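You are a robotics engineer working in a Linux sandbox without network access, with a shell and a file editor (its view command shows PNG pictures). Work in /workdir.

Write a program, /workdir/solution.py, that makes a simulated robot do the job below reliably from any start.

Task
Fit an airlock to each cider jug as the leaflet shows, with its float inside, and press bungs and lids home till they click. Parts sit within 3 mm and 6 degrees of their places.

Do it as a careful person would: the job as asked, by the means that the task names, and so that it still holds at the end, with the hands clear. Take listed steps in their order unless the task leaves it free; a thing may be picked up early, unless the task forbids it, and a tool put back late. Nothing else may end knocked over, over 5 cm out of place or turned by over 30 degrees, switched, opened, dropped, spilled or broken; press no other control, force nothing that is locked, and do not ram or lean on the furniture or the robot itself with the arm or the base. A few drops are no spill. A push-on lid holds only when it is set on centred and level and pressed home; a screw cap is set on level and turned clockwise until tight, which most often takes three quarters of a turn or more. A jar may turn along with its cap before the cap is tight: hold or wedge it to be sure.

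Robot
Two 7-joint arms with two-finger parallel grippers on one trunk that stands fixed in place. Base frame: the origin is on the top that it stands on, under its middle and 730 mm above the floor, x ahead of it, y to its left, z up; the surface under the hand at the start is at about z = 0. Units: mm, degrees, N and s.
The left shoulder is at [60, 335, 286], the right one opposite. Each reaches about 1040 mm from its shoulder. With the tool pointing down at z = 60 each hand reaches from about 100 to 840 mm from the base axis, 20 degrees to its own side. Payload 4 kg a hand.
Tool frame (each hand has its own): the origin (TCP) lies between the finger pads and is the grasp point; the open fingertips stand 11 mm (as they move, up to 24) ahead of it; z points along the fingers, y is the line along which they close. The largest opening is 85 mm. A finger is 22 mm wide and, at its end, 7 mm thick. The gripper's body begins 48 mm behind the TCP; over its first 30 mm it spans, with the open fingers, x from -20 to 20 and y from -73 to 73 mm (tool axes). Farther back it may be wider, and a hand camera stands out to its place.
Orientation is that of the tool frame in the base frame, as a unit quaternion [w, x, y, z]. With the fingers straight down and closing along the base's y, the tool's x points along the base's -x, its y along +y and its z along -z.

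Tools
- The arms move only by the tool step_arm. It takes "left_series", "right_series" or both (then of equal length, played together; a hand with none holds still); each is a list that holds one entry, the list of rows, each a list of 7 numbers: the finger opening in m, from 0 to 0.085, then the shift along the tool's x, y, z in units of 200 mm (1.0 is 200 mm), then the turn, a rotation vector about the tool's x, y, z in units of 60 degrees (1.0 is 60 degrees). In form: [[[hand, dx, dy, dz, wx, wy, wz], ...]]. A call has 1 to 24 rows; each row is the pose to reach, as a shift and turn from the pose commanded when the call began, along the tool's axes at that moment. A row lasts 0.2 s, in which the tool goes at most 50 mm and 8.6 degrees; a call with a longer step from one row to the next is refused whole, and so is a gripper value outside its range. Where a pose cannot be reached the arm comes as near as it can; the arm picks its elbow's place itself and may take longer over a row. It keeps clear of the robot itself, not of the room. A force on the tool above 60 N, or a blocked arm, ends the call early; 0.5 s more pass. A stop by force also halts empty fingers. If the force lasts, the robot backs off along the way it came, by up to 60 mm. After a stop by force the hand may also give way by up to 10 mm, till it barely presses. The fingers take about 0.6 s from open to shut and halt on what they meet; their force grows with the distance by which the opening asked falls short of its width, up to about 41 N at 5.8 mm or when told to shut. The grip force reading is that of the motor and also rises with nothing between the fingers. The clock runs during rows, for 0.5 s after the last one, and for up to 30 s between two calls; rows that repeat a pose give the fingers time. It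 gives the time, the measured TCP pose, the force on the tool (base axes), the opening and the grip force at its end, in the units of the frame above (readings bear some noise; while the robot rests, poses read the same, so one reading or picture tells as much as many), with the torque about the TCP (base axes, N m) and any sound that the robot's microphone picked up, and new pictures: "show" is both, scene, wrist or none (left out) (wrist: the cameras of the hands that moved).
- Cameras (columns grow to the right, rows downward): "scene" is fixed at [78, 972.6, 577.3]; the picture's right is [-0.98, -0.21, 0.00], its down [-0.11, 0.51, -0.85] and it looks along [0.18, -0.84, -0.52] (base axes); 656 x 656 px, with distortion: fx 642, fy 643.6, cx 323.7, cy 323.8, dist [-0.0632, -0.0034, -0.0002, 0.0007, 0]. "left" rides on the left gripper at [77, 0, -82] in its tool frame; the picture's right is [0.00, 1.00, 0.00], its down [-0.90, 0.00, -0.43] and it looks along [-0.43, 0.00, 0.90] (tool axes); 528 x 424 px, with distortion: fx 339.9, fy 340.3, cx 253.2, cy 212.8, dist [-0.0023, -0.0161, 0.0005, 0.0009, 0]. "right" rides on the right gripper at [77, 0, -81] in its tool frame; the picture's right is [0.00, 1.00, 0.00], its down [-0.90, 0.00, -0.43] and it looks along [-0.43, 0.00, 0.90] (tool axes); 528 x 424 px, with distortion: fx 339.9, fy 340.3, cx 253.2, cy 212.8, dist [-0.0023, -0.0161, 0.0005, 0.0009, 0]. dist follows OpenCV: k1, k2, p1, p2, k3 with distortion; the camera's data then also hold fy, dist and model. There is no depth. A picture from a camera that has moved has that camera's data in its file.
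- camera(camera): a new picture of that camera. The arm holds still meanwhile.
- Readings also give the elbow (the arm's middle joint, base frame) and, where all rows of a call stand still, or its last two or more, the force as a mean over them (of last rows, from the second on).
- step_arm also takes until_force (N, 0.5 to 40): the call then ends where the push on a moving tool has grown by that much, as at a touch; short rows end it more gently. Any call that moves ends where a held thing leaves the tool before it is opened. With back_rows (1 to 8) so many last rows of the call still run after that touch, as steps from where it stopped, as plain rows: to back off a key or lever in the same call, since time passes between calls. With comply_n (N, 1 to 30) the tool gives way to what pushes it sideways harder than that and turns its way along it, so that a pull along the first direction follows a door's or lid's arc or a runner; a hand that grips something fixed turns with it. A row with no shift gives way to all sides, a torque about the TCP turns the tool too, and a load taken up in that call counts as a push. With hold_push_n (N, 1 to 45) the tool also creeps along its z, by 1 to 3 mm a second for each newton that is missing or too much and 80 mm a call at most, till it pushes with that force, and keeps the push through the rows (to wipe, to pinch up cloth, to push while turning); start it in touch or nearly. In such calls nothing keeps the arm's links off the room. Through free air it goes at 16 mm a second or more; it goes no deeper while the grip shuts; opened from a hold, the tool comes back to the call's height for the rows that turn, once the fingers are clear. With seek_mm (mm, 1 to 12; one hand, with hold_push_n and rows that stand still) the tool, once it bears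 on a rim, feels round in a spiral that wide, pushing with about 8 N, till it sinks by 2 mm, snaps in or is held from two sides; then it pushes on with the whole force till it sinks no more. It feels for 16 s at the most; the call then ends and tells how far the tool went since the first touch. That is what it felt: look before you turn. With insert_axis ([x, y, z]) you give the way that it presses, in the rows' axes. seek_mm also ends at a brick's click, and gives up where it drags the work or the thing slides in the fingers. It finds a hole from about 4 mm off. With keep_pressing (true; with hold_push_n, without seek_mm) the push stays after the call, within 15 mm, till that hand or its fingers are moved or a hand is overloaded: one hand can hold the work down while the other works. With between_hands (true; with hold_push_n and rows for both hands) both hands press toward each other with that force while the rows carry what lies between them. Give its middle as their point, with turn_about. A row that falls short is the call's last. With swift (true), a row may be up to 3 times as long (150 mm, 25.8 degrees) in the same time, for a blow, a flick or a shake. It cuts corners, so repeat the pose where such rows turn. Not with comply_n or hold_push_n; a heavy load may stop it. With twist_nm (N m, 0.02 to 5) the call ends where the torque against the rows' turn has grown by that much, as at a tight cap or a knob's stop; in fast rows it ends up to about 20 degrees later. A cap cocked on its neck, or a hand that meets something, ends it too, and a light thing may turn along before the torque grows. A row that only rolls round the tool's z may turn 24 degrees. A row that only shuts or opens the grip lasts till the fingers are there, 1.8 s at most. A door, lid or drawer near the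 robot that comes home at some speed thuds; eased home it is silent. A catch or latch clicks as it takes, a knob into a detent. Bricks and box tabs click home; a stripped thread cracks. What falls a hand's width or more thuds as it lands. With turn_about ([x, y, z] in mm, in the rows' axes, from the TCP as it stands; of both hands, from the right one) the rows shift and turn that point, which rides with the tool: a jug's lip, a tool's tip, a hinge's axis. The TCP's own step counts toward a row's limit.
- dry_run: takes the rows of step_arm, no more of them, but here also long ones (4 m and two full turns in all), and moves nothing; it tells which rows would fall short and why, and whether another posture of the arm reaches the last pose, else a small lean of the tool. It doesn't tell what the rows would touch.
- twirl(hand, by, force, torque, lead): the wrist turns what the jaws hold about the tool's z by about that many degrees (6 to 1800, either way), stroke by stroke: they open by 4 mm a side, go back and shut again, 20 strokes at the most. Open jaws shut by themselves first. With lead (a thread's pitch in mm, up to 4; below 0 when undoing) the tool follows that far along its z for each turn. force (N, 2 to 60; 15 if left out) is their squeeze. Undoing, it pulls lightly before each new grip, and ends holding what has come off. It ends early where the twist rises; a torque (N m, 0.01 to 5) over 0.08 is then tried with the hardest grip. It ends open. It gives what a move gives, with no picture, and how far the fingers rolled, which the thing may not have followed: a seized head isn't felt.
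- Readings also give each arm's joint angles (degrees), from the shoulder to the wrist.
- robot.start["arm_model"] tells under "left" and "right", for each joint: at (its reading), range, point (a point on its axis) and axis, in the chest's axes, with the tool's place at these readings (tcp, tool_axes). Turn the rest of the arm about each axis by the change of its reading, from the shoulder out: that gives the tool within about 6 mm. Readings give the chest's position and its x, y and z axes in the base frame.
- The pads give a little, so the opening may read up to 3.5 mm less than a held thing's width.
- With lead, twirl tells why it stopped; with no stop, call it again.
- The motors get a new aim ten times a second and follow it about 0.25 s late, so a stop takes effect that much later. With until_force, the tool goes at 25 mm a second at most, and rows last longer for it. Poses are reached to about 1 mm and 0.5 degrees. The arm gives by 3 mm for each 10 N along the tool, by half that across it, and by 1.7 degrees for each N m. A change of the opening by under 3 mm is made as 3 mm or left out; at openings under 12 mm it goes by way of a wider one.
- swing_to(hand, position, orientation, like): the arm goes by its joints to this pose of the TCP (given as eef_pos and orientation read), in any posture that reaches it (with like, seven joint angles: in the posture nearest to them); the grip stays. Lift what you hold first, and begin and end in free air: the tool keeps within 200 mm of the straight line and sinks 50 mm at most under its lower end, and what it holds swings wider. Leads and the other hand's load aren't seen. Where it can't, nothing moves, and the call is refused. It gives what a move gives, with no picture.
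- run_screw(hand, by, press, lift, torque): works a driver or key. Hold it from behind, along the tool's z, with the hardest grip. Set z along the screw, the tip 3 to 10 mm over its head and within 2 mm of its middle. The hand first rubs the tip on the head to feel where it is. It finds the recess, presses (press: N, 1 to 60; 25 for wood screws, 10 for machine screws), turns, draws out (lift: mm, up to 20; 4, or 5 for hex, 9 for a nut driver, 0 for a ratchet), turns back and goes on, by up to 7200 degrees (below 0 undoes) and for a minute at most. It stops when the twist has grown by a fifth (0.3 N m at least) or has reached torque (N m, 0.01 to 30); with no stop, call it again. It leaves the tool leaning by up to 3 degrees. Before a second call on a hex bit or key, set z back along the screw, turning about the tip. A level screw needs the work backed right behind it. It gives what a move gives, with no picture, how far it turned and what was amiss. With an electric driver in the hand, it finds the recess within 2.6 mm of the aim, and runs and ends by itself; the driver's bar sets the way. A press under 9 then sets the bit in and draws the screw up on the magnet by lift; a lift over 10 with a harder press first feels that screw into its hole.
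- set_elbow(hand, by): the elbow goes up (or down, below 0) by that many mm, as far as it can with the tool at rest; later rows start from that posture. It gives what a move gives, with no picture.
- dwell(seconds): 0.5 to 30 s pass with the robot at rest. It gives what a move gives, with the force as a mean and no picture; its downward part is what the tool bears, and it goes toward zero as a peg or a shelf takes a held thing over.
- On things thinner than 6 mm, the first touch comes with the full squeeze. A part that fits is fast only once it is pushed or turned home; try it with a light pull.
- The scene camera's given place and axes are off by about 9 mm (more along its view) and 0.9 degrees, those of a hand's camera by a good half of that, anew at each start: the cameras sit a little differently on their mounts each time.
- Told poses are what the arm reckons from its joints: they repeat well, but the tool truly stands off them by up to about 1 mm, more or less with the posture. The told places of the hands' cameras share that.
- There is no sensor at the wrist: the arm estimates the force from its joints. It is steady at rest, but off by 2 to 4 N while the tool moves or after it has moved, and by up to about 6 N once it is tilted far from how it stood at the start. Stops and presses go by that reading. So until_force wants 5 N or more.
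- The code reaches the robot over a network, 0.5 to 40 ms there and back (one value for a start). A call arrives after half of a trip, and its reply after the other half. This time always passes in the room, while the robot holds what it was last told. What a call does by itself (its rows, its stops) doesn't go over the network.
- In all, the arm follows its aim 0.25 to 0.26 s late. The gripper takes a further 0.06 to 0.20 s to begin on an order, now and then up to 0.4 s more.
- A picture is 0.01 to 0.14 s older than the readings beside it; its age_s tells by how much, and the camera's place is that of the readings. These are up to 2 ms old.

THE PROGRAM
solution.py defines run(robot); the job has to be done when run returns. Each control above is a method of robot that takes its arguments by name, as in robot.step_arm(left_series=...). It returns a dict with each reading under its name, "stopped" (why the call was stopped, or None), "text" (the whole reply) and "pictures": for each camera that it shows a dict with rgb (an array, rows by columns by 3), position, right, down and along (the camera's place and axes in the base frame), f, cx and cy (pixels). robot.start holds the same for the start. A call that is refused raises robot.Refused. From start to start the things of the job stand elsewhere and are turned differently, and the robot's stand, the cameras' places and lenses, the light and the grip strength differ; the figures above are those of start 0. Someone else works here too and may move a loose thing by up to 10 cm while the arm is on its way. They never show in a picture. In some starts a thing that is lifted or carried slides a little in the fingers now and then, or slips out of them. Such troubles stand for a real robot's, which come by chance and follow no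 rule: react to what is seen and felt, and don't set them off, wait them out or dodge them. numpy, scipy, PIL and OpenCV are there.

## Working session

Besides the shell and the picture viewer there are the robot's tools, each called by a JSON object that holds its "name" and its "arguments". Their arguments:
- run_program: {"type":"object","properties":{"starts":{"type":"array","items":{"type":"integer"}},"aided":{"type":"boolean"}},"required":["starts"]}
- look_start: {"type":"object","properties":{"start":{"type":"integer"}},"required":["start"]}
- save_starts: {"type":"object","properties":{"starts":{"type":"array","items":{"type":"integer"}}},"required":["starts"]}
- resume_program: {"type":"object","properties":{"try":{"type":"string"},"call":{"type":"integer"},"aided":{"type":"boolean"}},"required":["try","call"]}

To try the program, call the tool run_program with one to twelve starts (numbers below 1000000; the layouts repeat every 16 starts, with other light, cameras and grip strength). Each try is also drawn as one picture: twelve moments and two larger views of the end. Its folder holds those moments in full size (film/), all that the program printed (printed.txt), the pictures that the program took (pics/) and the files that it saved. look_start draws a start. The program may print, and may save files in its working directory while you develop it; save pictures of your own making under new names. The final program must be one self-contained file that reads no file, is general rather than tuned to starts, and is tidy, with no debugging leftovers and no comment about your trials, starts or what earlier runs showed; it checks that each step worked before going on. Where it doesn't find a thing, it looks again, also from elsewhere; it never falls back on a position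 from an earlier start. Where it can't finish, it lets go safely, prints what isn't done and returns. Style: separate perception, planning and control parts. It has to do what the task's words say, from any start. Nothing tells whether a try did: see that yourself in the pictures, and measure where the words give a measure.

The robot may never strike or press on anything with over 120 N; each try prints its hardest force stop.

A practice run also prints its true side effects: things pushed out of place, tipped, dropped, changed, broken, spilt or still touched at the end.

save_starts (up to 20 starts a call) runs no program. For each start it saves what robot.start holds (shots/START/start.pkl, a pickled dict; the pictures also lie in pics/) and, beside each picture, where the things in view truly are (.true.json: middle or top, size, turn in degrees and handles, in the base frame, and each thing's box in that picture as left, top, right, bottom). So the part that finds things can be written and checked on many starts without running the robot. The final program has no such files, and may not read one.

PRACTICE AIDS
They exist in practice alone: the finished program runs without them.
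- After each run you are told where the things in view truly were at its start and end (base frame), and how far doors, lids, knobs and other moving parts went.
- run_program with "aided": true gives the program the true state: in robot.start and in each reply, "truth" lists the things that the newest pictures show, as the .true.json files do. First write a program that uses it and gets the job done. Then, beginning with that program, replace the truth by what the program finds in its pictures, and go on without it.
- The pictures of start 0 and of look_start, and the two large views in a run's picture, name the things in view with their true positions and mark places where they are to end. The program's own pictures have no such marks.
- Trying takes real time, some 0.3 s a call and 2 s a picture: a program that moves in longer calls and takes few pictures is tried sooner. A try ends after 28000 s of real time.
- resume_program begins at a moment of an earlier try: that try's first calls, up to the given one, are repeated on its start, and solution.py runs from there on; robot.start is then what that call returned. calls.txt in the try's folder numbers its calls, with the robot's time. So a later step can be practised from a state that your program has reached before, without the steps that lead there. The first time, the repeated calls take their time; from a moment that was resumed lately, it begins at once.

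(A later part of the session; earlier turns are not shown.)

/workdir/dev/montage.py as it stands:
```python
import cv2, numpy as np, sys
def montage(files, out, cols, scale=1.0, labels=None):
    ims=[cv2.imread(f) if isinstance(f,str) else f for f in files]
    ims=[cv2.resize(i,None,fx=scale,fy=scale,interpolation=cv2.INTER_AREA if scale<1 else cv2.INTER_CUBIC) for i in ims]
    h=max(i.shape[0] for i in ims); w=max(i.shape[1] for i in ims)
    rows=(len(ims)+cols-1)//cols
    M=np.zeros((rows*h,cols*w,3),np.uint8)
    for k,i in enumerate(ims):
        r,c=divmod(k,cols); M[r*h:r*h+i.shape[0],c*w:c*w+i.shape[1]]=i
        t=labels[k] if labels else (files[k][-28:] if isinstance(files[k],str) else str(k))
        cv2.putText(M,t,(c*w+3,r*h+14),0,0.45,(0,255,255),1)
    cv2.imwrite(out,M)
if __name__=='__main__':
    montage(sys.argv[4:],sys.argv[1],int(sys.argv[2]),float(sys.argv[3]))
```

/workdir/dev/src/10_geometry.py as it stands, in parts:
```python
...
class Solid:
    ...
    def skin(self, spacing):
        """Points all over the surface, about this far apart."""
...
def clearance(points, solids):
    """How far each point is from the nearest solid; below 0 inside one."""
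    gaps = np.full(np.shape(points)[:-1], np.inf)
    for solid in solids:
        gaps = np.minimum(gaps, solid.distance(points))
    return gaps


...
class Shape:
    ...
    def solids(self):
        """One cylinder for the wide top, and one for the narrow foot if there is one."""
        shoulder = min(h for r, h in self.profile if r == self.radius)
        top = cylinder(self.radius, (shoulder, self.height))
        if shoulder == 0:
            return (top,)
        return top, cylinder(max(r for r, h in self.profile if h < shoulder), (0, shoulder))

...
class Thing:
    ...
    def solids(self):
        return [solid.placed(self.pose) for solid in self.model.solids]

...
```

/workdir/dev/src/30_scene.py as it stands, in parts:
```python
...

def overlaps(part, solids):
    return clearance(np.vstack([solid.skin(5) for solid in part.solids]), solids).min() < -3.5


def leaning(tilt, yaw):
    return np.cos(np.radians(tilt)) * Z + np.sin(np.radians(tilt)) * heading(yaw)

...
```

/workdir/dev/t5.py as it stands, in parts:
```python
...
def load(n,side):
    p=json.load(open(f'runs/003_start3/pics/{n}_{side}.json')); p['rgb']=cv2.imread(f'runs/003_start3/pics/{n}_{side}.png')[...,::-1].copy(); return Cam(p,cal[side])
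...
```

```bash
cd /workdir && cat dev/load.py dev/t17.py dev/x/lib0.py dev/x/kin.py dev/x/e5.py
```

```text
import glob,pickle,sys,time
for _f in sorted(glob.glob('/workdir/dev/src/[0-8]*.py')): exec(compile(open(_f).read(),_f,'exec'))
sys.path.insert(0,'/workdir/dev')
from montage import montage
np.set_printoptions(precision=2,suppress=True,linewidth=200)
SETS=sorted(glob.glob('/workdir/runs/00[78]*/log.pkl'),key=lambda f:f.split('start')[1])
def mkview(l,mount=CAMERA_MOUNT):
    v=View(l['pic'],l['p'],l['w'],mount); v.side=l.get('side'); v.tag=l['tag']; return v
def overlay(view,items,centre,half=70,S=4,gamma=1,screens=()):
    u=view.project(np.asarray(centre,float)); x0,y0=int(u[0])-half,int(u[1])-half
    M=np.array([[S,0,-S*x0+S/2-.5],[0,S,-S*y0+S/2-.5]],float)
    im=cv2.warpAffine(view.rgb[...,::-1],M,(2*half*S,2*half*S),flags=cv2.INTER_CUBIC)
    if gamma!=1: im=(255*(im/255.)**gamma).astype('u1')
    for model,pose in items:
        c=visible_curves(model,pose,view,screens)
        for p,k in zip(view.project(c.points),c.look):
            q=M@[*p,1]; cv2.circle(im,(int(q[0]*16),int(q[1]*16)),18,{0:(0,255,0),1:(255,0,255),-1:(255,255,0)}[int(k)],-1,cv2.LINE_AA,4)
    return im
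import os
def loadset(f):
    D=pickle.load(open(f,'rb')); cf=f.replace('log.pkl','mount.pkl')
    if not os.path.exists(cf):
        M={s:calibrate([mkview(l) for l in D['log'] if l['side']==s and l['tag']=='survey']) for s in ('left','right')}
        pickle.dump({s:(m.p,m.R) for s,m in M.items()},open(cf,'wb'))
    M={s:Pose(*x) for s,x in pickle.load(open(cf,'rb')).items()}
    return [mkview(l,M[l['side']]) for l in D['log']],D['truth']
NAMES={'bung':'bored bung','body':'airlock body','float':'airlock float','lid':'airlock lid'}
def composite(V,pose,w,h,res,how='median'):
    ims=[]
    xs=(np.arange(int(w/res))+.5)*res-w/2; ys=(np.arange(int(h/res))+.5)*res-h/2
    P=pose.outer(np.stack([*np.meshgrid(xs,-ys),np.zeros((len(ys),len(xs)))],-1))
    for v in V:
        ok=v.shows(P); 
        if ok.mean()<.02: continue
        u=v.project(P).astype('f4'); im=cv2.remap(v.rgb,u[...,0],u[...,1],cv2.INTER_CUBIC).astype('f4'); im[~ok]=np.nan; ims.append(im)
    import warnings; warnings.simplefilter('ignore')
    im=np.nan_to_num((np.nanmedian if how=='median' else np.nanmean)(ims,0)).astype('u1')[...,::-1].copy()
    return im
def ticks(im,w,h,res,step=10):
    for x in np.arange(-np.floor(w/2/step)*step,w/2,step):
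        u=int((x+w/2)/res); L=3 if x%50 else 8; cv2.line(im,(u,im.shape[0]//2-L),(u,im.shape[0]//2+L),(0,255,0),1)
    for y in np.arange(-np.floor(h/2/step)*step,h/2,step):
        v=int((y+h/2)/res); L=3 if y%50 else 8; cv2.line(im,(im.shape[1]//2-L,v),(im.shape[1]//2+L,v),(0,255,0),1)
    return im
def tpose(T,name,z=0):
    t=[t for t in T if t['name']==name][0]; return Pose(vec(*t['centre'][:2],z),rotation(t['yaw']*Z))
exec(open('/workdir/dev/load.py').read())
for f in [SETS[int(a)] for a in sys.argv[1:]] or SETS:
    V,T=loadset(f); V=[v for v in V if v.tag=='survey']; t0=time.time()
    props=find_props(V); lf=props['leaflet']; tl=tpose(T,'airlock leaflet')
    print(f[-12:-8],len(props))
    P=Plan(V,TABLE_X,TABLE_Y); known=list(props.values())
    for sh in (BUNG,BODY,FLOAT,LID):
        t0=time.time(); parts=find_parts(sh,P,known); known+=parts[:3]; TT=[t for t in T if t['name']==NAMES[sh.name]]; s=''
        for p in parts[:6]:
            t=min(TT,key=lambda t:length(p.middle-t['centre'])); d=length(p.middle-t['centre'])
            s+=' | %.2f '%p.score+('e%.1f '%closed_top(p,V,solids_of(props.values())) if sh is FLOAT else '')+('OK %.1f t%d/%d'%(d,angle_between(p.pose.z,Z),t['tilt']) if d<5 else 'xx %s t%d'%(p.middle.round().astype(int),angle_between(p.pose.z,Z)))
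        print('  %-5s %.0fs'%(sh.name,time.time()-t0),s)
    pickle.dump([(t.model.name,t.pose.p,t.pose.R,t.score) for t in known],open(f.replace('log.pkl','things.pkl'),'wb'))
import numpy as np, cv2, pickle, time
from scipy.spatial.transform import Rotation as Rot
np.set_printoptions(precision=2,suppress=True,linewidth=200)
def unit(v): v=np.asarray(v,float); return v/np.linalg.norm(v)
def Rz(d): return Rot.from_euler('z',d,degrees=True).as_matrix()
def Ry(d): return Rot.from_euler('y',d,degrees=True).as_matrix()
def Rx(d): return Rot.from_euler('x',d,degrees=True).as_matrix()
DOWN=np.diag([-1.,1,-1])
def tool(yaw,pitch=0):
    # yaw 0: camera on the robot's side.  pitch>0: fingers swing towards the camera's side (camera looks more down)
    return Rz(yaw)@DOWN@Ry(pitch)
CAMP=np.array([77,0,-82.]); CAMA=unit([-0.43,0,0.903])
class Arm:
    def __init__(s,robot,side):
        s.r=robot; s.side=side; s.grip=85; s.take(robot.start)
    def take(s,rep):
        s.rep=rep; s.p=np.array(rep[s.side+'_eef_pos'],float); q=rep[s.side+'_orientation']
        s.R=Rot.from_quat([q[1],q[2],q[3],q[0]]).as_matrix(); s.q=np.array(rep[s.side+'_joint angles'])
        s.f=np.array(rep[s.side+'_ft_force']); s.w=rep[s.side+'_gripper_width']
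        return rep
    def rows(s,p,R,step,turn,hold):
        d=s.R.T@(np.asarray(p)-s.p); w=Rot.from_matrix(s.R.T@R).as_rotvec(degrees=True)
        n=max(1,int(np.ceil(max(np.linalg.norm(d)/step,np.linalg.norm(w)/turn))))
        return d,w,n
    def move(s,p,R=None,step=45,turn=8,hold=0,grip=None,**kw):
        if R is None: R=s.R
        if grip is not None: s.grip=grip
        while True:
            d,w,n=s.rows(p,R,step,turn,hold)
            m=min(n,24-hold)
            rows=[[s.grip/1000,*(d*k/n/200),*(w*k/n/60)] for k in range(1,m+1)]
            rows+= [rows[-1]]*hold
            rep=s.take(s.r.step_arm(**{s.side+'_series':[[[float(x) for x in r] for r in rows]]},**kw))
            if m==n or rep['stopped']: return rep
    def still(s,n=3,grip=None,**kw):
        if grip is not None: s.grip=grip
        return s.take(s.r.step_arm(**{s.side+'_series':[[[s.grip/1000,0,0,0,0,0,0]]*n]},**kw))
    def swing(s,p,R,like=None):
        q=Rot.from_matrix(R).as_quat()
        kw={} if like is None else {'like':[float(x) for x in like]}
        return s.take(s.r.swing_to(hand=s.side,position=[float(x) for x in p],orientation=[float(q[3]),float(q[0]),float(q[1]),float(q[2])],**kw))
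    def aim(s,target,dist,yaw,pitch):
        R=tool(yaw,pitch); return np.asarray(target)-R@(CAMA*dist+CAMP),R
    def snap(s):
        return s.r.camera(camera=s.side)
    def show(s,tag=''):
        print(tag,s.side,'t',s.rep['time'],'p',s.p,'z',s.R[:,2],'q',s.q,'f',s.f,'w',s.w,'stop',s.rep['stopped'])
def things(rep,name): return [t for t in rep['truth']['things'] if t['name']==name] if isinstance(rep['truth'],dict) else [t for t in rep['truth'] if t['name']==name]
UPPER,FORE,HAND=420.8,314.4,309.5
def shoulder(side): return np.array([60.,330. if side=='left' else -330.,285.8])
def ik(side,p,R):
    W=p-HAND*R[:,2]-shoulder(side); az=np.arctan2(W[1],W[0]); r=np.hypot(W[0],W[1]); d2=W@W
    c=(d2-UPPER**2-FORE**2)/(2*UPPER*FORE)
    if abs(c)>1: return None
    j4=np.arccos(c); j2=np.arctan2(r,W[2])-np.arctan2(FORE*np.sin(j4),UPPER+FORE*c)
    M=(Rz(np.degrees(az))@Ry(np.degrees(j2+j4))).T@R@np.diag([-1.,-1,1])
    a,b,g=np.arctan2(M[1,2],M[0,2]),np.arccos(M[2,2]),np.arctan2(M[2,1],-M[2,0])
    s=1 if side=='left' else -1
    return np.degrees([-s*az,j2,0,j4,s*a,b,s*g])
def station(cam,tgt,yaw):
    a=unit(np.array(tgt,float)-cam); rt=Rz(yaw)@[0,1,0]; rt=unit(rt-a*(rt@a)); dn=np.cross(a,rt)
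    M=np.array([[0,1,0],[-.903,0,-.43],[-.43,0,.903]]).T
    U,_,V=np.linalg.svd(np.stack([rt,dn,a],1)@M.T); R=U@V
    return np.array(cam)-R@CAMP,R
SURVEY={'left':[((300,640,420),(330,600,0),-20),((470,600,500),(400,580,0),-120),((480,470,420),(360,480,0),-210),((400,400,540),(380,420,0),-270),
                ((480,300,420),(370,320,0),-190),((340,200,480),(380,240,0),-100),((460,80,420),(340,120,0),-250)],
        'right':[((300,220,440),(330,200,0),-30),((460,100,520),(380,100,0),-120),((470,-40,420),(330,-60,0),-200),((300,-120,540),(320,-100,0),-260),
                ((460,-240,420),(320,-240,0),-170),((360,-400,500),(300,-370,0),-90),((420,-560,420),(290,-480,0),-250)]}
LOG=[]; TRUTH={}
def note(rep):
    for t in rep.get('truth',[]): TRUTH[(t['name'],tuple(t['centre']))]=t
def shot(A,tag):
    rep=A.still(1,show='wrist'); note(rep)
    LOG.append(dict(tag=tag,side=A.side,p=A.p.copy(),R=A.R.copy(),q=A.q.copy(),w=A.w,pic=rep['pictures'][A.side]))
def goto(A,p,R):
    q=ik(A.side,p,R)
    try:
        t=A.rep['time']; A.swing(p,R,like=q)
        if np.abs(A.q-q).max()>6 or A.rep['stopped']: print('posture',A.side,q,A.q,A.rep['stopped'])
        return True
    except A.r.Refused as e:
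        print('refused',A.side,p,q,e); return False
def park(A):
    s=1 if A.side=='left' else -1
    goto(A,np.array([230,s*640,430.]),tool(s*60-180))
def okq(q): return q is not None and q[3]<138 and q[3]>25 and 20<q[5]<112 and abs(q[6])<160 and abs(q[4])<120
def run(robot):
    rng=np.random.default_rng(int(robot.start['left_eef_pos'][0]*10)+int(robot.start['pictures']['scene']['rgb'].sum())%1000)
    note(robot.start)
    L=Arm(robot,'left'); R=Arm(robot,'right')
    for A in (L,R): A.move([A.p[0],A.p[1],400])
    park(L)
    for A in (R,L):
        for c,t,y in SURVEY[A.side]:
            p,Rm=station(np.array(c,float),t,y)
            if goto(A,p,Rm): shot(A,'survey')
        leaf=[t for t in TRUTH.values() if t['name']=='airlock leaflet'][0]['centre']
        names=('airlock body','airlock float') if A is L else ('bored bung','airlock lid')
        parts=[t for t in TRUTH.values() if t['name'] in names]
        if A is R: parts=sorted(parts,key=lambda t:-t['tilt'])[:4]
        for t in parts:
            for k in range(300):
                tg=np.array(t['centre'],float); az=rng.uniform(0,6.28); el=np.radians(rng.uniform(0,32)); d=rng.uniform(230,330)
                cam=tg+d*np.array([np.sin(el)*np.cos(az),np.sin(el)*np.sin(az),np.cos(el)])
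                p,Rm=station(cam,tg,rng.uniform(0,360))
                if p[2]<190 or not okq(ik(A.side,p,Rm)) or not okq(ik(A.side,np.r_[p[:2],340],Rm)): continue
                if any(x[0]>leaf[0]-80 and abs(x[1]-leaf[1])<310 for x in (p,cam)): continue
                if np.hypot(*(p-shoulder(A.side))[:2])<200 or np.hypot(*(cam-shoulder(A.side))[:2])<170 or min(np.hypot(*cam[:2]),np.hypot(*p[:2]))<170: continue
                if goto(A,np.r_[p[:2],340],Rm):
                    A.move(p,Rm); shot(A,'close'); A.move(np.r_[p[:2],340],Rm); break
        park(A)
    pickle.dump(dict(log=LOG,truth=list(TRUTH.values()),start={k:v for k,v in robot.start.items()}),open('log.pkl','wb'))
```

View /workdir/start0/pics/000_scene.png

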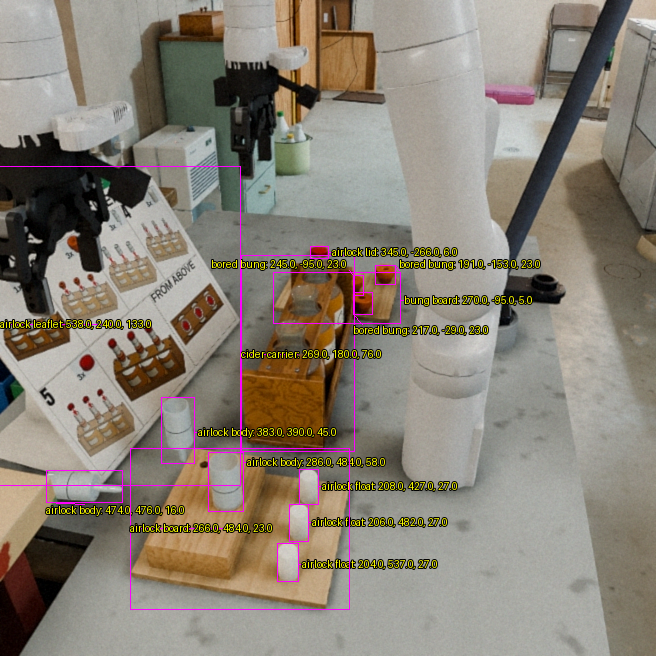

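```bash
cd /workdir && ls runs shots shots/6 shots/6/pics && python -c "
import json,glob
for n in range(16):
    T={}
    for f in glob.glob(f'shots/{n}/pics/*.true.json'):
        d=json.load(open(f))
        d=d['things'] if isinstance(d,dict) else d
        for t in d: T[(t['name'],tuple(t['centre']))]=t
    print('L',n)
    for k,t in sorted(T.items()):
        print('   ',t['name'][-12:],t['centre'],t.get('tilt'),t.get('yaw'),end=';')
    print()
" | cut -c1-1200
```

```text
runs:
002_start3
003_start3
004_start3
005_start3
006_start3
007_start22
007_start23
008_start16
008_start17
008_start18
008_start19
008_start20
008_start21
008_start25
008_start28
008_start29
008_start30
008_start31
009_start10

shots:
0
1
10
11
12
13
14
15
2
3
4
5
6
7
8
9

shots/6:
pics
start.pkl

shots/6/pics:
000_left.json
000_left.png
000_left.true.json
000_right.json
000_right.png
000_right.true.json
000_scene.json
000_scene.png
000_scene.true.json
L 0
    irlock board [266.0, 484.0, 23.0] 0 -88.0;    airlock body [286.0, 484.0, 58.0] 0 -88.0;    airlock body [383.0, 390.0, 45.0] 0 -94.0;    airlock body [474.0, 476.0, 16.0] 90 -82.0;    irlock float [204.0, 537.0, 27.0] 0 -88.0;    irlock float [206.0, 482.0, 27.0] 0 -88.0;    irlock float [208.0, 427.0, 27.0] 0 -88.0;    lock leaflet [538.0, 240.0, 133.0] 0 -96.0;    airlock lid [305.0, -40.0, 15.0] 0 -90.0;    airlock lid [340.0, -95.0, 15.0] 0 -90.0;    airlock lid [345.0, -266.0, 6.0] 0 -63.0;    bored bung [191.0, -153.0, 23.0] 0 83.0;    bored bung [217.0, -29.0, 23.0] 0 148.0;    bored bung [245.0, -95.0, 23.0] 0 -90.0;    bung board [270.0, -95.0, 5.0] 0 -90.0;    ider carrier [269.0, 180.0, 76.0] 0 -87.0;
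L 1
    irlock board [320.0, 525.0, 23.0] 0 -90.0;    airlock body [406.0, 720.0, 17.0] 90 176.0;    airlock body [436.0, 483.0, 45.0] 0 26.0;    airlock body [521.0, 545.0, 17.0] 90 89.0;    irlock float [260.0, 470.0, 27.0] 0 -90.0;    irlock float [260.0, 525.0, 27.0] 0 -90.0;    irlock float [260.0, 580.0, 27.0] 0 -90.0;    lock leaflet [573.0, 228.0, 133.0] 0 -88.0;    airlock lid [355.0, 10.0, 15.0] 0 -90.0;    airlock lid [356.0, -179.0, 6.0] 0 52.0;    airlock lid [376.0, -46.0, 15.0] 0 95.0;    bored bung [207.0, -142.0, 14.0] 0 45.0;    bored bung [260.0, 10.0, 23.0] 0 -90.0;    bored bung [295.0, -45.0, 23.0] 0 -90.0;    bung board [320.0, -45.0, 5.0] 0 -90.0;    ider carrier [277.0, 246.0, 76.0] 0 -77.0;
L 2
    irlock board [320.0, 512.0, 23.0] 0 -93.0;    airlock body [340.0, 510.0, 58.0] 0 -93.0;    airlock body [429.0, 474.0, 45.0] 0 -149.0;    airlock body [436.0, 532.0, 45.0] 0 76.0;    irlock float [257.0, 460.0, 27.0] 0 -93.0;    irlock float [264.0, 570.0, 27.0] 0 -93.0;    irlock float [438.0, 622.0, 18.0] 0 132.0;    lock leaflet [588.0, 217.0, 133.0] 0 -85.0;    airlock lid [332.0, -144.0, 13.0] 24 35.0;    airlock lid [350.0, 2.0, 15.0] 0 -89.0;    airlock lid [387.0, -52.0, 15.0] 0 -89.0;    bored bung [195.0, -71.0, 17.0] 63 -62.0;    bored bung [255.0, 0.0, 23.0] 0 -89.0;    bored bung [292.0, -54.0, 23.0] 0 -89.0;    bung board [317.0, -54.0, 5.0] 0 -89.0;    ider carrier [329.0, 236.0, 76.0] 0 -88.0;
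L 3
    irlock board [320.0, 525.0, 23.0] 0 -90.0;    airlock body [340.0, 525.0, 58.0] 0 -90.0;    airlock body [386.0, 624.0, 45.0] 0 -5.0;    airlock body [509.0, 558.0, 16.0] 91 -89.0;    irlock float [260.0, 525.0, 27.0] 0 -90.0;    irlock float [260.0, 580.0, 27.0] 0 -90.0;    irlock float [445.0, 458.0, 10.0] 90 90.0;    lock leaflet [593.0, 221.0, 133.0] 0 -92.0;    airlock lid [321.0, -112.0, 15.0] 0 -106.0;    airlock lid [321.0, -22.0, 15.0] 0 -110.0;    airlock lid [387.0, -7.0, 15.0] 0 104.0;    bored bung [247.0, 14.0, 23.0] 0 -86.0;    bored bung [249.0, -149.0, 17.0] 63 131.0;    bored bung [254.0, -62.0, 23.0] 0 -175.0;    bung board [310.0, -37.0, 5.0] 0 -86.0;    ider carrier [289.0, 239.0, 76.0] 0 -95.0;
L 4
    irlock board [255.0, 501.0, 23.0] 0 -89.0;    airlock body [275.0, 501.0, 58.0] 0 -89.0;    airlock body [319.0, 552.0, 58.0] 0 -89.0;    airlock body [371.0, 574.0, 45.0] 0 -122.0;    irlock float [196.0, 445.0, 27.0] 0 -89.0;    irlock float [389.0, 467.0, 18.0] 0 -91.0;    lock leaflet [545.0, 157.0, 133.0] 0 -88.0;    airlock lid [305.0, -40.0, 15.0] 0 -90.0;    airlock lid [340.0, -95.0, 15.0] 0 -90.0;    airlock lid [366.0, -179.0, 12.0] 20 23.0;    bored bung [222.0, -30.0, 23.0] 0 165.0;    bored bung [245.0, -95.0, 23.0] 0 -90.0;    bored bung [372.0, -40.0, 23.0] 0 10.0;    bung board [270.0, -95.0, 5.0] 0 -90.0;    ider carrier [221.0, 204.0, 76.0] 0 -99.0;
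L 5
    irlock board [206.0, 543.0, 23.0] 0 -93.0;    airlock body [226.0, 542.0, 58.0] 0 -93.0;    airlock body [322.0, 532.0, 45.0] 0 -91.0;    airlock body [327.0, 591.0, 45.0] 0 142.0;    irlock float [146.0, 546.0, 27.0] 0 -93.0;    irlock float [149.0, 601.0, 27.0] 0 -93.0;    irlock float [208.0, 428.0, 18.0] 0 179.0;    lock leaflet [469.0, 135.0, 133.0] 0 -93.0;    airlock lid [248.0, 2.0, 15.0] 0 -87.0;    airlock lid [270.0, -142.0, 13.0] 25 -20.0;    airlock lid [286.0, -51.0, 15.0] 0 -87.0;    bored bung [115.0, -88.0, 23.0] 0 171.0;    bored bung [186.0, 5.0, 23.0] 0 -75.0;    bored bung [191.0, -56.0, 23.0] 0 -87.0;    bung board [216.0, -55.0, 5.0] 0 -87.0;    ider carrier [216.0, 231.0, 76.0] 0 -91.0;
L 6
    irlock board [320.0, 525.0, 23.0] 0 -90.0;    airlock body [373.0, 345.0, 16.0] 90 11.0;    airlock body [385.0, 575.0, 58.0] 0 -90.0;    airlock body [433.0, 521.0, 45.0] 0 127.0;    irlock float [260.0, 525.0, 27.0] 0 -90.0;    irlock float [260.0, 580.0, 27.0] 0 -90.0;    irlock float [439.0, 426.0, 18.0] 0 141.0;    lock leaflet [574.0, 262.0, 133.0] 0 -90.0;    airlock lid [344.0, -118.0, 15.0] 0 100.0;    airlock lid [355.0, 10.0, 15.0] 0 -90.0;    airlock lid [390.0, -45.0, 15.0] 0 -90.0;    bored bung [246.0, 32.0, 23.0] 0 -22.0;    bored bung [269.0, -33.0, 23.0] 0 93.0;    bored bung [278.0, -150.0, 17.0] 63 -22.0;    bung board [320.0, -45.0, 5.0] 0 -90.0;    ider carrier [303.0, 243.0, 76.0] 0 -90.0;
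L 7
    irlock board [283.0, 206.0, 23.0] 0 -99.0;    airlock body [303.0, 203.0, 58.0] 0 -99.0;    airlock body [331.0, 94.0, 17.0] 90 82.0;    airlock body [415.0, 116.0, 16.0] 90 -159.0;    irlock float [215.0, 161.0, 27.0] 0 -99.0;    irlock float [224.0, 215.0, 27.0] 0 -99.0;    irlock float [303.0, 67.0, 18.0] 0 -110.0;    lock leaflet [546.0, -8.0, 133.0] 0 -85.0;    airlock lid [257.0, -528.0, 6.0] 0 126.0;    airlock lid [270.0, -306.0, 14.0] 27 77.0;    airlock lid [340.0, -395.0, 15.0] 0 -90.0;    bored bung [151.0, -500.0, 17.0] 62 5.0;    bored bung [210.0, -340.0, 23.0] 0 -90.0;    bored bung [245.0, -395.0, 23.0] 0 -90.0;    bung board [270.0, -395.0, 5.0] 0 -90.0;    ider carrier [242.0, -97.0, 76.0] 0 -90.0;
L 8
    irlock board [320.0, 525.0, 23.0] 0 -90.0;    airlock body [385.0, 475.0, 58.0] 0 -90.0;    airlock body [424.0, 623.0, 45.0] 0 5.0;    airlock body [439.0, 539.0, 45.0] 0 -35.0;    irlock float [260.0, 470.0, 27.0] 0 -90.0;    irlock float [260.0, 525.0, 27.0] 0 -90.0;    irlock float [260.0, 580.0, 27.0] 0 -90.0;    lock leaflet [618.0, 305.0, 133.0] 0 -90.0;    airlock lid [329.0, -107.0, 15.0] 0 -113.0;    airlock lid [334.0, 38.0, 15.0] 0 67.0;    airlock lid [406.0, -82.0, 15.0] 0 175.0;    bored bung [188.0, -64.0, 17.0] 63 65.0;    bored bung [260.0, 10.0, 23.0] 0 -90.0;    bored bung [295.0, -45.0, 23.0] 0 -90.0;    bung board [320.0, -45.0, 5.0] 0 -90.0;    ider carrier [276.0, 256.0, 76.0] 0 -92.0;
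L 9
    irlock board [310.0, 496.0, 23.0] 0 -96.0;    airlock body [369.0, 438.0, 58.0] 0 -97.0;    airlock body [460.0, 392.0, 17.0] 90 -48.0;    airlock body [470.0, 507.0, 16.0] 90 119.0;    irlock float [256.0, 557.0, 27.0] 0 -96.0;    irlock float [380.0, 377.0, 18.0] 0 7.0;    irlock float [456.0, 352.0, 18.0] 0 -65.0;    lock leaflet [564.0, 144.0, 133.0] 0 -94.0;    airlock lid [347.0, -226.0, 6.0] 0 -53.0;    airlock lid [356.0, -16.0, 15.0] 0 -157.0;    airlock lid [419.0, -127.0, 15.0] 0 -55.0;    bored bung [228.0, -122.0, 23.0] 0 49.0;    bored bung [260.0, -40.0, 23.0] 0 -90.0;    bored bung [301.0, -115.0, 23.0] 0 58.0;    bung board [320.0, -95.0, 5.0] 0 -90.0;    ider carrier [279.0, 194.0, 76.0] 0 -88.0;
L 10
    irlock board [320.0, 525.0, 23.0] 0 -90.0;    airlock body [340.0, 525.0, 58.0] 0 -90.0;    airlock body [431.0, 624.0, 45.0] 0 138.0;    airlock body [438.0, 537.0, 45.0] 0 -141.0;    irlock float [234.0, 425.0, 18.0] 0 -76.0;    irlock float [260.0, 470.0, 27.0] 0 -90.0;    irlock float [260.0, 580.0, 27.0] 0 -90.0;    lock leaflet [540.0, 277.0, 133.0] 0 -89.0;    airlock lid [355.0, 10.0, 15.0] 0 -90.0;    airlock lid [374.0, -177.0, 6.0] 0 81.0;    airlock lid [418.0, -85.0, 15.0] 0 22.0;    bored bung [228.0, -105.0, 23.0] 0 52.0;    bored bung [260.0, 10.0, 23.0] 0 -90.0;    bored bung [295.0, -45.0, 23.0] 0 -90.0;    bung board [320.0, -45.0, 5.0] 0 -90.0;    ider carrier [294.0, 229.0, 76.0] 0 -92.0;
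L 11
    irlock board [324.0, 540.0, 23.0] 0 -82.0;    airlock body [343.0, 543.0, 58.0] 0 -82.0;    airlock body [381.0, 599.0, 58.0] 0 -82.0;    airlock body [395.0, 499.0, 58.0] 0 -82.0;    irlock float [264.0, 532.0, 27.0] 0 -82.0;    irlock float [272.0, 478.0, 27.0] 0 -82.0;    irlock float [405.0, 430.0, 18.0] 0 -20.0;    lock leaflet [585.0, 272.0, 133.0] 0 -88.0;    airlock lid [355.0, 10.0, 15.0] 0 -90.0;    airlock lid [388.0, -152.0, 6.0] 0 -161.0;    airlock lid [390.0, -45.0, 15.0] 0 -90.0;    bored bung [268.0, 37.0, 23.0] 0 33.0;    bored bung [277.0, -154.0, 17.0] 63 -1.0;    bored bung [295.0, -45.0, 23.0] 0 -90.0;    bung board [320.0, -45.0, 5.0] 0 -90.0;    ider carrier [302.0, 244.0, 76.0] 0 -91.0;
L 12
    airlock body [298.0, 217.0, 58.0] 0 -109.0;    airlock body [324.0, 155.0, 58.0] 0 -109.0;    airlock body [357.0, 249.0, 58.0] 0 -109.0;    irlock float [204.0, 191.0, 27.0] 0 -109.0;    irlock float [222.0, 243.0, 27.0] 0 -109.0;    irlock float [378.0, 133.0, 10.0] 90 -113.0;    lock leaflet [547.0, -122.0, 133.0] 0 -85.0;    airlock lid [266.0, -456.0, 15.0] 0 6.0;    airlock lid [305.0, -340.0, 15.0] 0 -90.0;    airlock lid [331.0, -406.0, 15.0] 0 -152.0;    bored bung [168.0, -452.0, 23.0] 0 -148.0;    bored bung [223.0, -316.0, 23.0] 0 128.0;    bored bung [245.0, -395.0, 23.0] 0 -90.0;    bung board [270.0, -395.0, 5.0] 0 -90.0;    ider carrier [230.0, -99.0, 76.0] 0 -73.0;    cider bottle [800.0, -420.0, 220.0] 0 180.0;
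L 13
    irlock board [220.0, 525.0, 23.0] 0 -90.0;    airlock body [240.0, 525.0, 58.0] 0 -90.0;    airlock body [285.0, 575.0, 58.0] 0 -90.0;    airlock body [335.0, 473.0, 45.0] 0 -138.0;    irlock float [160.0, 525.0, 27.0] 0 -90.0;    irlock float [336.0, 524.0, 18.0] 0 156.0;    irlock float [344.0, 596.0, 10.0] 90 86.0;    lock leaflet [474.0, 195.0, 133.0] 0 -96.0;    airlock lid [234.0, -122.0, 15.0] 0 -2.0;    airlock lid [241.0, 27.0, 15.0] 0 -171.0;    airlock lid [290.0, -45.0, 15.0] 0 -90.0;    bored bung [160.0, 10.0, 23.0] 0 -90.0;    bored bung [172.0, -60.0, 23.0] 0 29.0;    bored bung [322.0, -103.0, 23.0] 0 161.0;    bung board [220.0, -45.0, 5.0] 0 -90.0;    ider carrier [223.0, 249.0, 76.0] 0 -79.0;
L 14
    irlock board [325.0, 545.0, 23.0] 0 -87.0;    airlock body [345.0, 546.0, 58.0] 0 -87.0;    airlock body [388.0, 598.0, 58.0] 0 -87.0;    airlock body [437.0, 548.0, 45.0] 0 134.0;    irlock float [265.0, 543.0, 27.0] 0 -87.0;    irlock float [419.0, 426.0, 18.0] 0 78.0;    irlock float [451.0, 625.0, 10.0] 90 -87.0;    lock leaflet [594.0, 255.0, 133.0] 0 -92.0;    airlock lid [361.0, 26.0, 15.0] 0 -156.0;    airlock lid [367.0, -178.0, 6.0] 0 -127.0;    airlock lid [377.0, -59.0, 15.0] 0 -8.0;    bored bung [199.0, -118.0, 17.0] 62 -48.0;    bored bung [253.0, 57.0, 17.0] 63 62.0;    bored bung [295.0, -45.0, 23.0] 0 -90.0;    bung board [320.0, -45.0, 5.0] 0 -90.0;    ider carrier [281.0, 250.0, 76.0] 0 -97.0;
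L 15
    irlock board [270.0, 525.0, 23.0] 0 -90.0;    airlock body [290.0, 525.0, 58.0] 0 -90.0;    airlock body [335.0, 575.0, 58.0] 0 -90.0;    airlock body [438.0, 563.0, 16.0] 91 -62.0;    irlock float [210.0, 525.0, 27.0] 0 -90.0;    irlock float [210.0, 580.0, 27.0] 0 -90.0;    irlock float [387.0, 593.0, 18.0] 0 -130.0;    lock leaflet [515.0, 216.0, 133.0] 0 -89.0;    airlock lid [268.0, 28.0, 15.0] 0 -63.0;    airlock lid [348.0, -205.0, 6.0] 0 -22.0;    airlock lid [348.0, -65.0, 15.0] 0 51.0;    bored bung [210.0, 10.0, 23.0] 0 -90.0;    bored bung [231.0, -50.0, 23.0] 0 -99.0;    bung board [270.0, -45.0, 5.0] 0 -90.0;    ider carrier [278.0, 257.0, 76.0] 0 -86.0;    cider bottle [800.0, -70.0, 220.0] 0 -180.0;
```

```bash
cd /workdir && python - <<'E'
import re
p='dev/src/30_scene.py'; s=open(p).read()
s=s.replace('''def overlaps(part, solids):
    return clearance(np.vstack([solid.skin(5) for solid in part.solids]), solids).min() < -3.5
''','''def overlaps(part, solids):
    """Whether the wide end of a part would take up the same room as any of these solids."""
    core = part.solids[0]
    points = np.vstack([replace(core, half=share * core.half).skin(5) for share in (1, 0.5, 0.1)])
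    return clearance(points, solids).min() < -3.5
''')
open(p,'w').write(s)
E
export OMP_NUM_THREADS=1 OPENBLAS_NUM_THREADS=1
(python dev/t17.py 0 1 2 3 4 5 6 > dev/o1.txt 2>&1 &) ; python dev/t17.py 7 8 9 10 11 12 > dev/o2.txt 2>&1; sleep 30; cat dev/o1.txt dev/o2.txt
```

```text
rt16 5
  bung  5s  | 0.74 OK 0.9 t1/0 | 0.73 OK 1.0 t2/0 | 0.71 OK 0.9 t2/0
  body  6s  | 0.74 OK 1.7 t90/90 | 0.62 OK 1.9 t0/0 | 0.61 OK 2.5 t0/0
  float 3s  | 0.52 e6.7 OK 2.3 t0/0 | 0.50 e4.3 OK 2.1 t0/0 | 0.48 e5.8 OK 2.4 t0/0
  lid   5s  | 0.87 OK 0.9 t1/0 | 0.79 OK 0.6 t0/0 | 0.74 OK 0.6 t0/0
rt17 5
  bung  5s  | 0.82 OK 0.9 t0/0 | 0.78 OK 0.4 t0/0 | 0.78 OK 0.8 t2/0
  body  6s  | 0.71 OK 0.9 t0/0 | 0.67 OK 1.7 t90/90 | 0.40 OK 1.6 t89/90
  float 3s  | 0.59 e5.9 OK 0.9 t0/0 | 0.58 e6.1 OK 0.9 t0/0 | 0.58 e3.6 OK 1.4 t0/0
  lid   4s  | 0.84 OK 0.9 t2/0 | 0.84 OK 0.9 t1/0 | 0.83 OK 0.7 t1/0
rt18 5
  bung  5s  | 0.78 OK 0.8 t0/0 | 0.75 OK 0.4 t1/0 | 0.69 OK 0.8 t61/63
  body  5s  | 0.67 OK 0.3 t0/0 | 0.65 OK 0.4 t0/0 | 0.62 OK 0.6 t0/0
  float 3s  | 0.71 e3.6 OK 1.2 t0/0 | 0.67 e3.8 OK 1.2 t0/0 | 0.63 e6.8 OK 0.8 t0/0
  lid   4s  | 0.84 OK 0.7 t1/0 | 0.82 OK 0.9 t1/0 | 0.76 OK 1.1 t25/24
rt19 5
  bung  5s  | 0.74 OK 0.6 t0/0 | 0.74 OK 0.6 t1/0 | 0.69 OK 0.8 t65/63
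  body  5s  | 0.74 OK 0.8 t90/91 | 0.59 OK 0.4 t0/0 | 0.29 OK 0.7 t0/0
  float 3s  | 0.73 e0.2 OK 0.7 t89/90 | 0.61 e3.6 OK 0.5 t0/0 | 0.57 e5.2 OK 0.8 t0/0
  lid   4s  | 0.81 OK 0.7 t1/0 | 0.76 OK 1.0 t1/0 | 0.76 OK 1.0 t1/0
rt20 5
  bung  5s  | 0.76 OK 1.2 t0/0 | 0.75 OK 1.4 t1/0 | 0.74 OK 1.0 t1/0
  body  5s  | 0.66 OK 0.9 t0/0 | 0.57 OK 0.6 t0/0 | 0.50 OK 1.1 t0/0
  float 3s  | 0.77 e6.4 OK 1.9 t0/0 | 0.63 e6.6 OK 1.2 t0/0 | 0.58 e2.6 OK 1.2 t0/0
  lid   4s  | 0.79 OK 1.3 t1/0 | 0.79 OK 1.3 t0/0 | 0.74 OK 1.3 t24/20
rt21 5
  bung  5s  | 0.79 OK 0.9 t0/0 | 0.79 OK 0.6 t1/0 | 0.77 OK 1.0 t1/0
  body  5s  | 0.70 OK 0.7 t0/0 | 0.63 OK 0.8 t1/0 | 0.54 OK 0.6 t0/0
  float 3s  | 0.73 e4.3 OK 0.8 t0/0 | 0.67 e3.1 OK 0.9 t0/0 | 0.60 e1.7 OK 0.9 t0/0
  lid   4s  | 0.86 OK 0.9 t1/0 | 0.84 OK 0.6 t1/0 | 0.74 OK 0.8 t24/25
rt22 5
  bung  4s  | 0.77 OK 1.2 t2/0 | 0.72 OK 1.2 t2/0 | 0.69 OK 1.4 t64/63
  body  5s  | 0.72 OK 1.8 t90/90 | 0.70 OK 1.2 t0/0 | 0.52 OK 0.8 t0/0
  float 3s  | 0.77 e6.4 OK 1.5 t0/0 | 0.57 e5.9 OK 2.1 t0/0 | 0.53 e3.6 OK 1.4 t0/0
  lid   4s  | 0.82 OK 1.9 t0/0 | 0.80 OK 1.9 t0/0 | 0.80 OK 1.8 t0/0
rt23 5
  bung  5s  | 0.76 OK 0.3 t1/0 | 0.72 OK 0.5 t1/0 | 0.63 OK 1.0 t64/62
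  body  7s  | 0.79 OK 1.2 t90/90 | 0.71 OK 0.5 t90/90 | 0.68 OK 0.8 t0/0
  float 3s  | 0.84 e6.4 OK 0.9 t0/0 | 0.62 e5.3 OK 0.3 t0/0 | 0.60 e6.1 OK 1.0 t0/0
  lid   5s  | 0.85 OK 0.5 t1/0 | 0.82 OK 0.7 t26/27 | 0.75 OK 0.7 t2/0
rt25 5
  bung  5s  | 0.73 OK 1.3 t1/0 | 0.71 OK 1.3 t1/0 | 0.70 OK 1.2 t1/0
  body  6s  | 0.80 OK 0.9 t90/90 | 0.66 OK 0.9 t0/0 | 0.57 OK 0.8 t89/90
  float 3s  | 0.75 e5.6 OK 1.0 t0/0 | 0.73 e7.3 OK 1.0 t0/0 | 0.67 e3.6 OK 1.9 t0/0
  lid   4s  | 0.79 OK 0.6 t1/0 | 0.78 OK 1.4 t0/0 | 0.76 OK 1.6 t1/0
rt28 5
  bung  4s  | 0.71 OK 1.3 t1/0 | 0.71 OK 1.1 t1/0 | 0.70 OK 1.5 t3/0
  body  5s  | 0.67 OK 0.4 t0/0 | 0.61 OK 0.6 t0/0 | 0.60 OK 0.7 t0/0
  float 3s  | 0.66 e0.2 OK 1.6 t90/90 | 0.49 e6.0 OK 0.6 t0/0 | 0.46 e6.1 OK 1.0 t0/0
  lid   4s  | 0.83 OK 0.8 t0/0 | 0.81 OK 0.7 t0/0 | 0.79 OK 0.8 t0/0
rt29 5
  bung  5s  | 0.75 OK 0.6 t2/0 | 0.75 OK 0.6 t1/0 | 0.73 OK 0.8 t2/0
  body  5s  | 0.64 OK 0.6 t0/0 | 0.54 OK 0.6 t0/0 | 0.43 OK 1.1 t0/0 | 0.24 xx [342  -5  12] t91
  float 3s  | 0.84 e5.4 OK 0.9 t0/0 | 0.72 e0.6 OK 0.2 t89/90 | 0.44 e3.1 OK 1.3 t1/0
  lid   4s  | 0.82 OK 0.4 t0/0 | 0.77 OK 0.3 t0/0 | 0.76 OK 0.6 t1/0
rt30 5
  bung  5s  | 0.76 OK 1.7 t1/0 | 0.66 OK 1.4 t63/62 | 0.65 OK 2.5 t66/63
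  body  6s  | 0.62 OK 1.2 t0/0 | 0.53 OK 0.8 t0/0 | 0.46 OK 0.5 t0/0
  float 3s  | 0.71 e0.2 OK 1.4 t88/90 | 0.69 e6.4 OK 1.1 t0/0 | 0.53 e5.2 OK 1.8 t0/0
  lid   4s  | 0.78 OK 1.5 t1/0 | 0.77 OK 1.7 t1/0 | 0.72 OK 1.5 t1/0
rt31 5
  bung  5s  | 0.70 OK 0.4 t1/0 | 0.70 OK 0.7 t0/0 | 0.65 OK 1.7 t66/63
  body  5s  | 0.81 OK 1.3 t90/91 | 0.67 OK 1.6 t0/0 | 0.56 OK 1.0 t0/0
  float 3s  | 0.75 e4.6 OK 1.1 t0/0 | 0.54 e5.0 OK 1.1 t0/0 | 0.51 e2.6 OK 1.0 t0/0
  lid   4s  | 0.77 OK 0.3 t1/0 | 0.77 OK 0.9 t1/0 | 0.73 OK 1.3 t1/0
```

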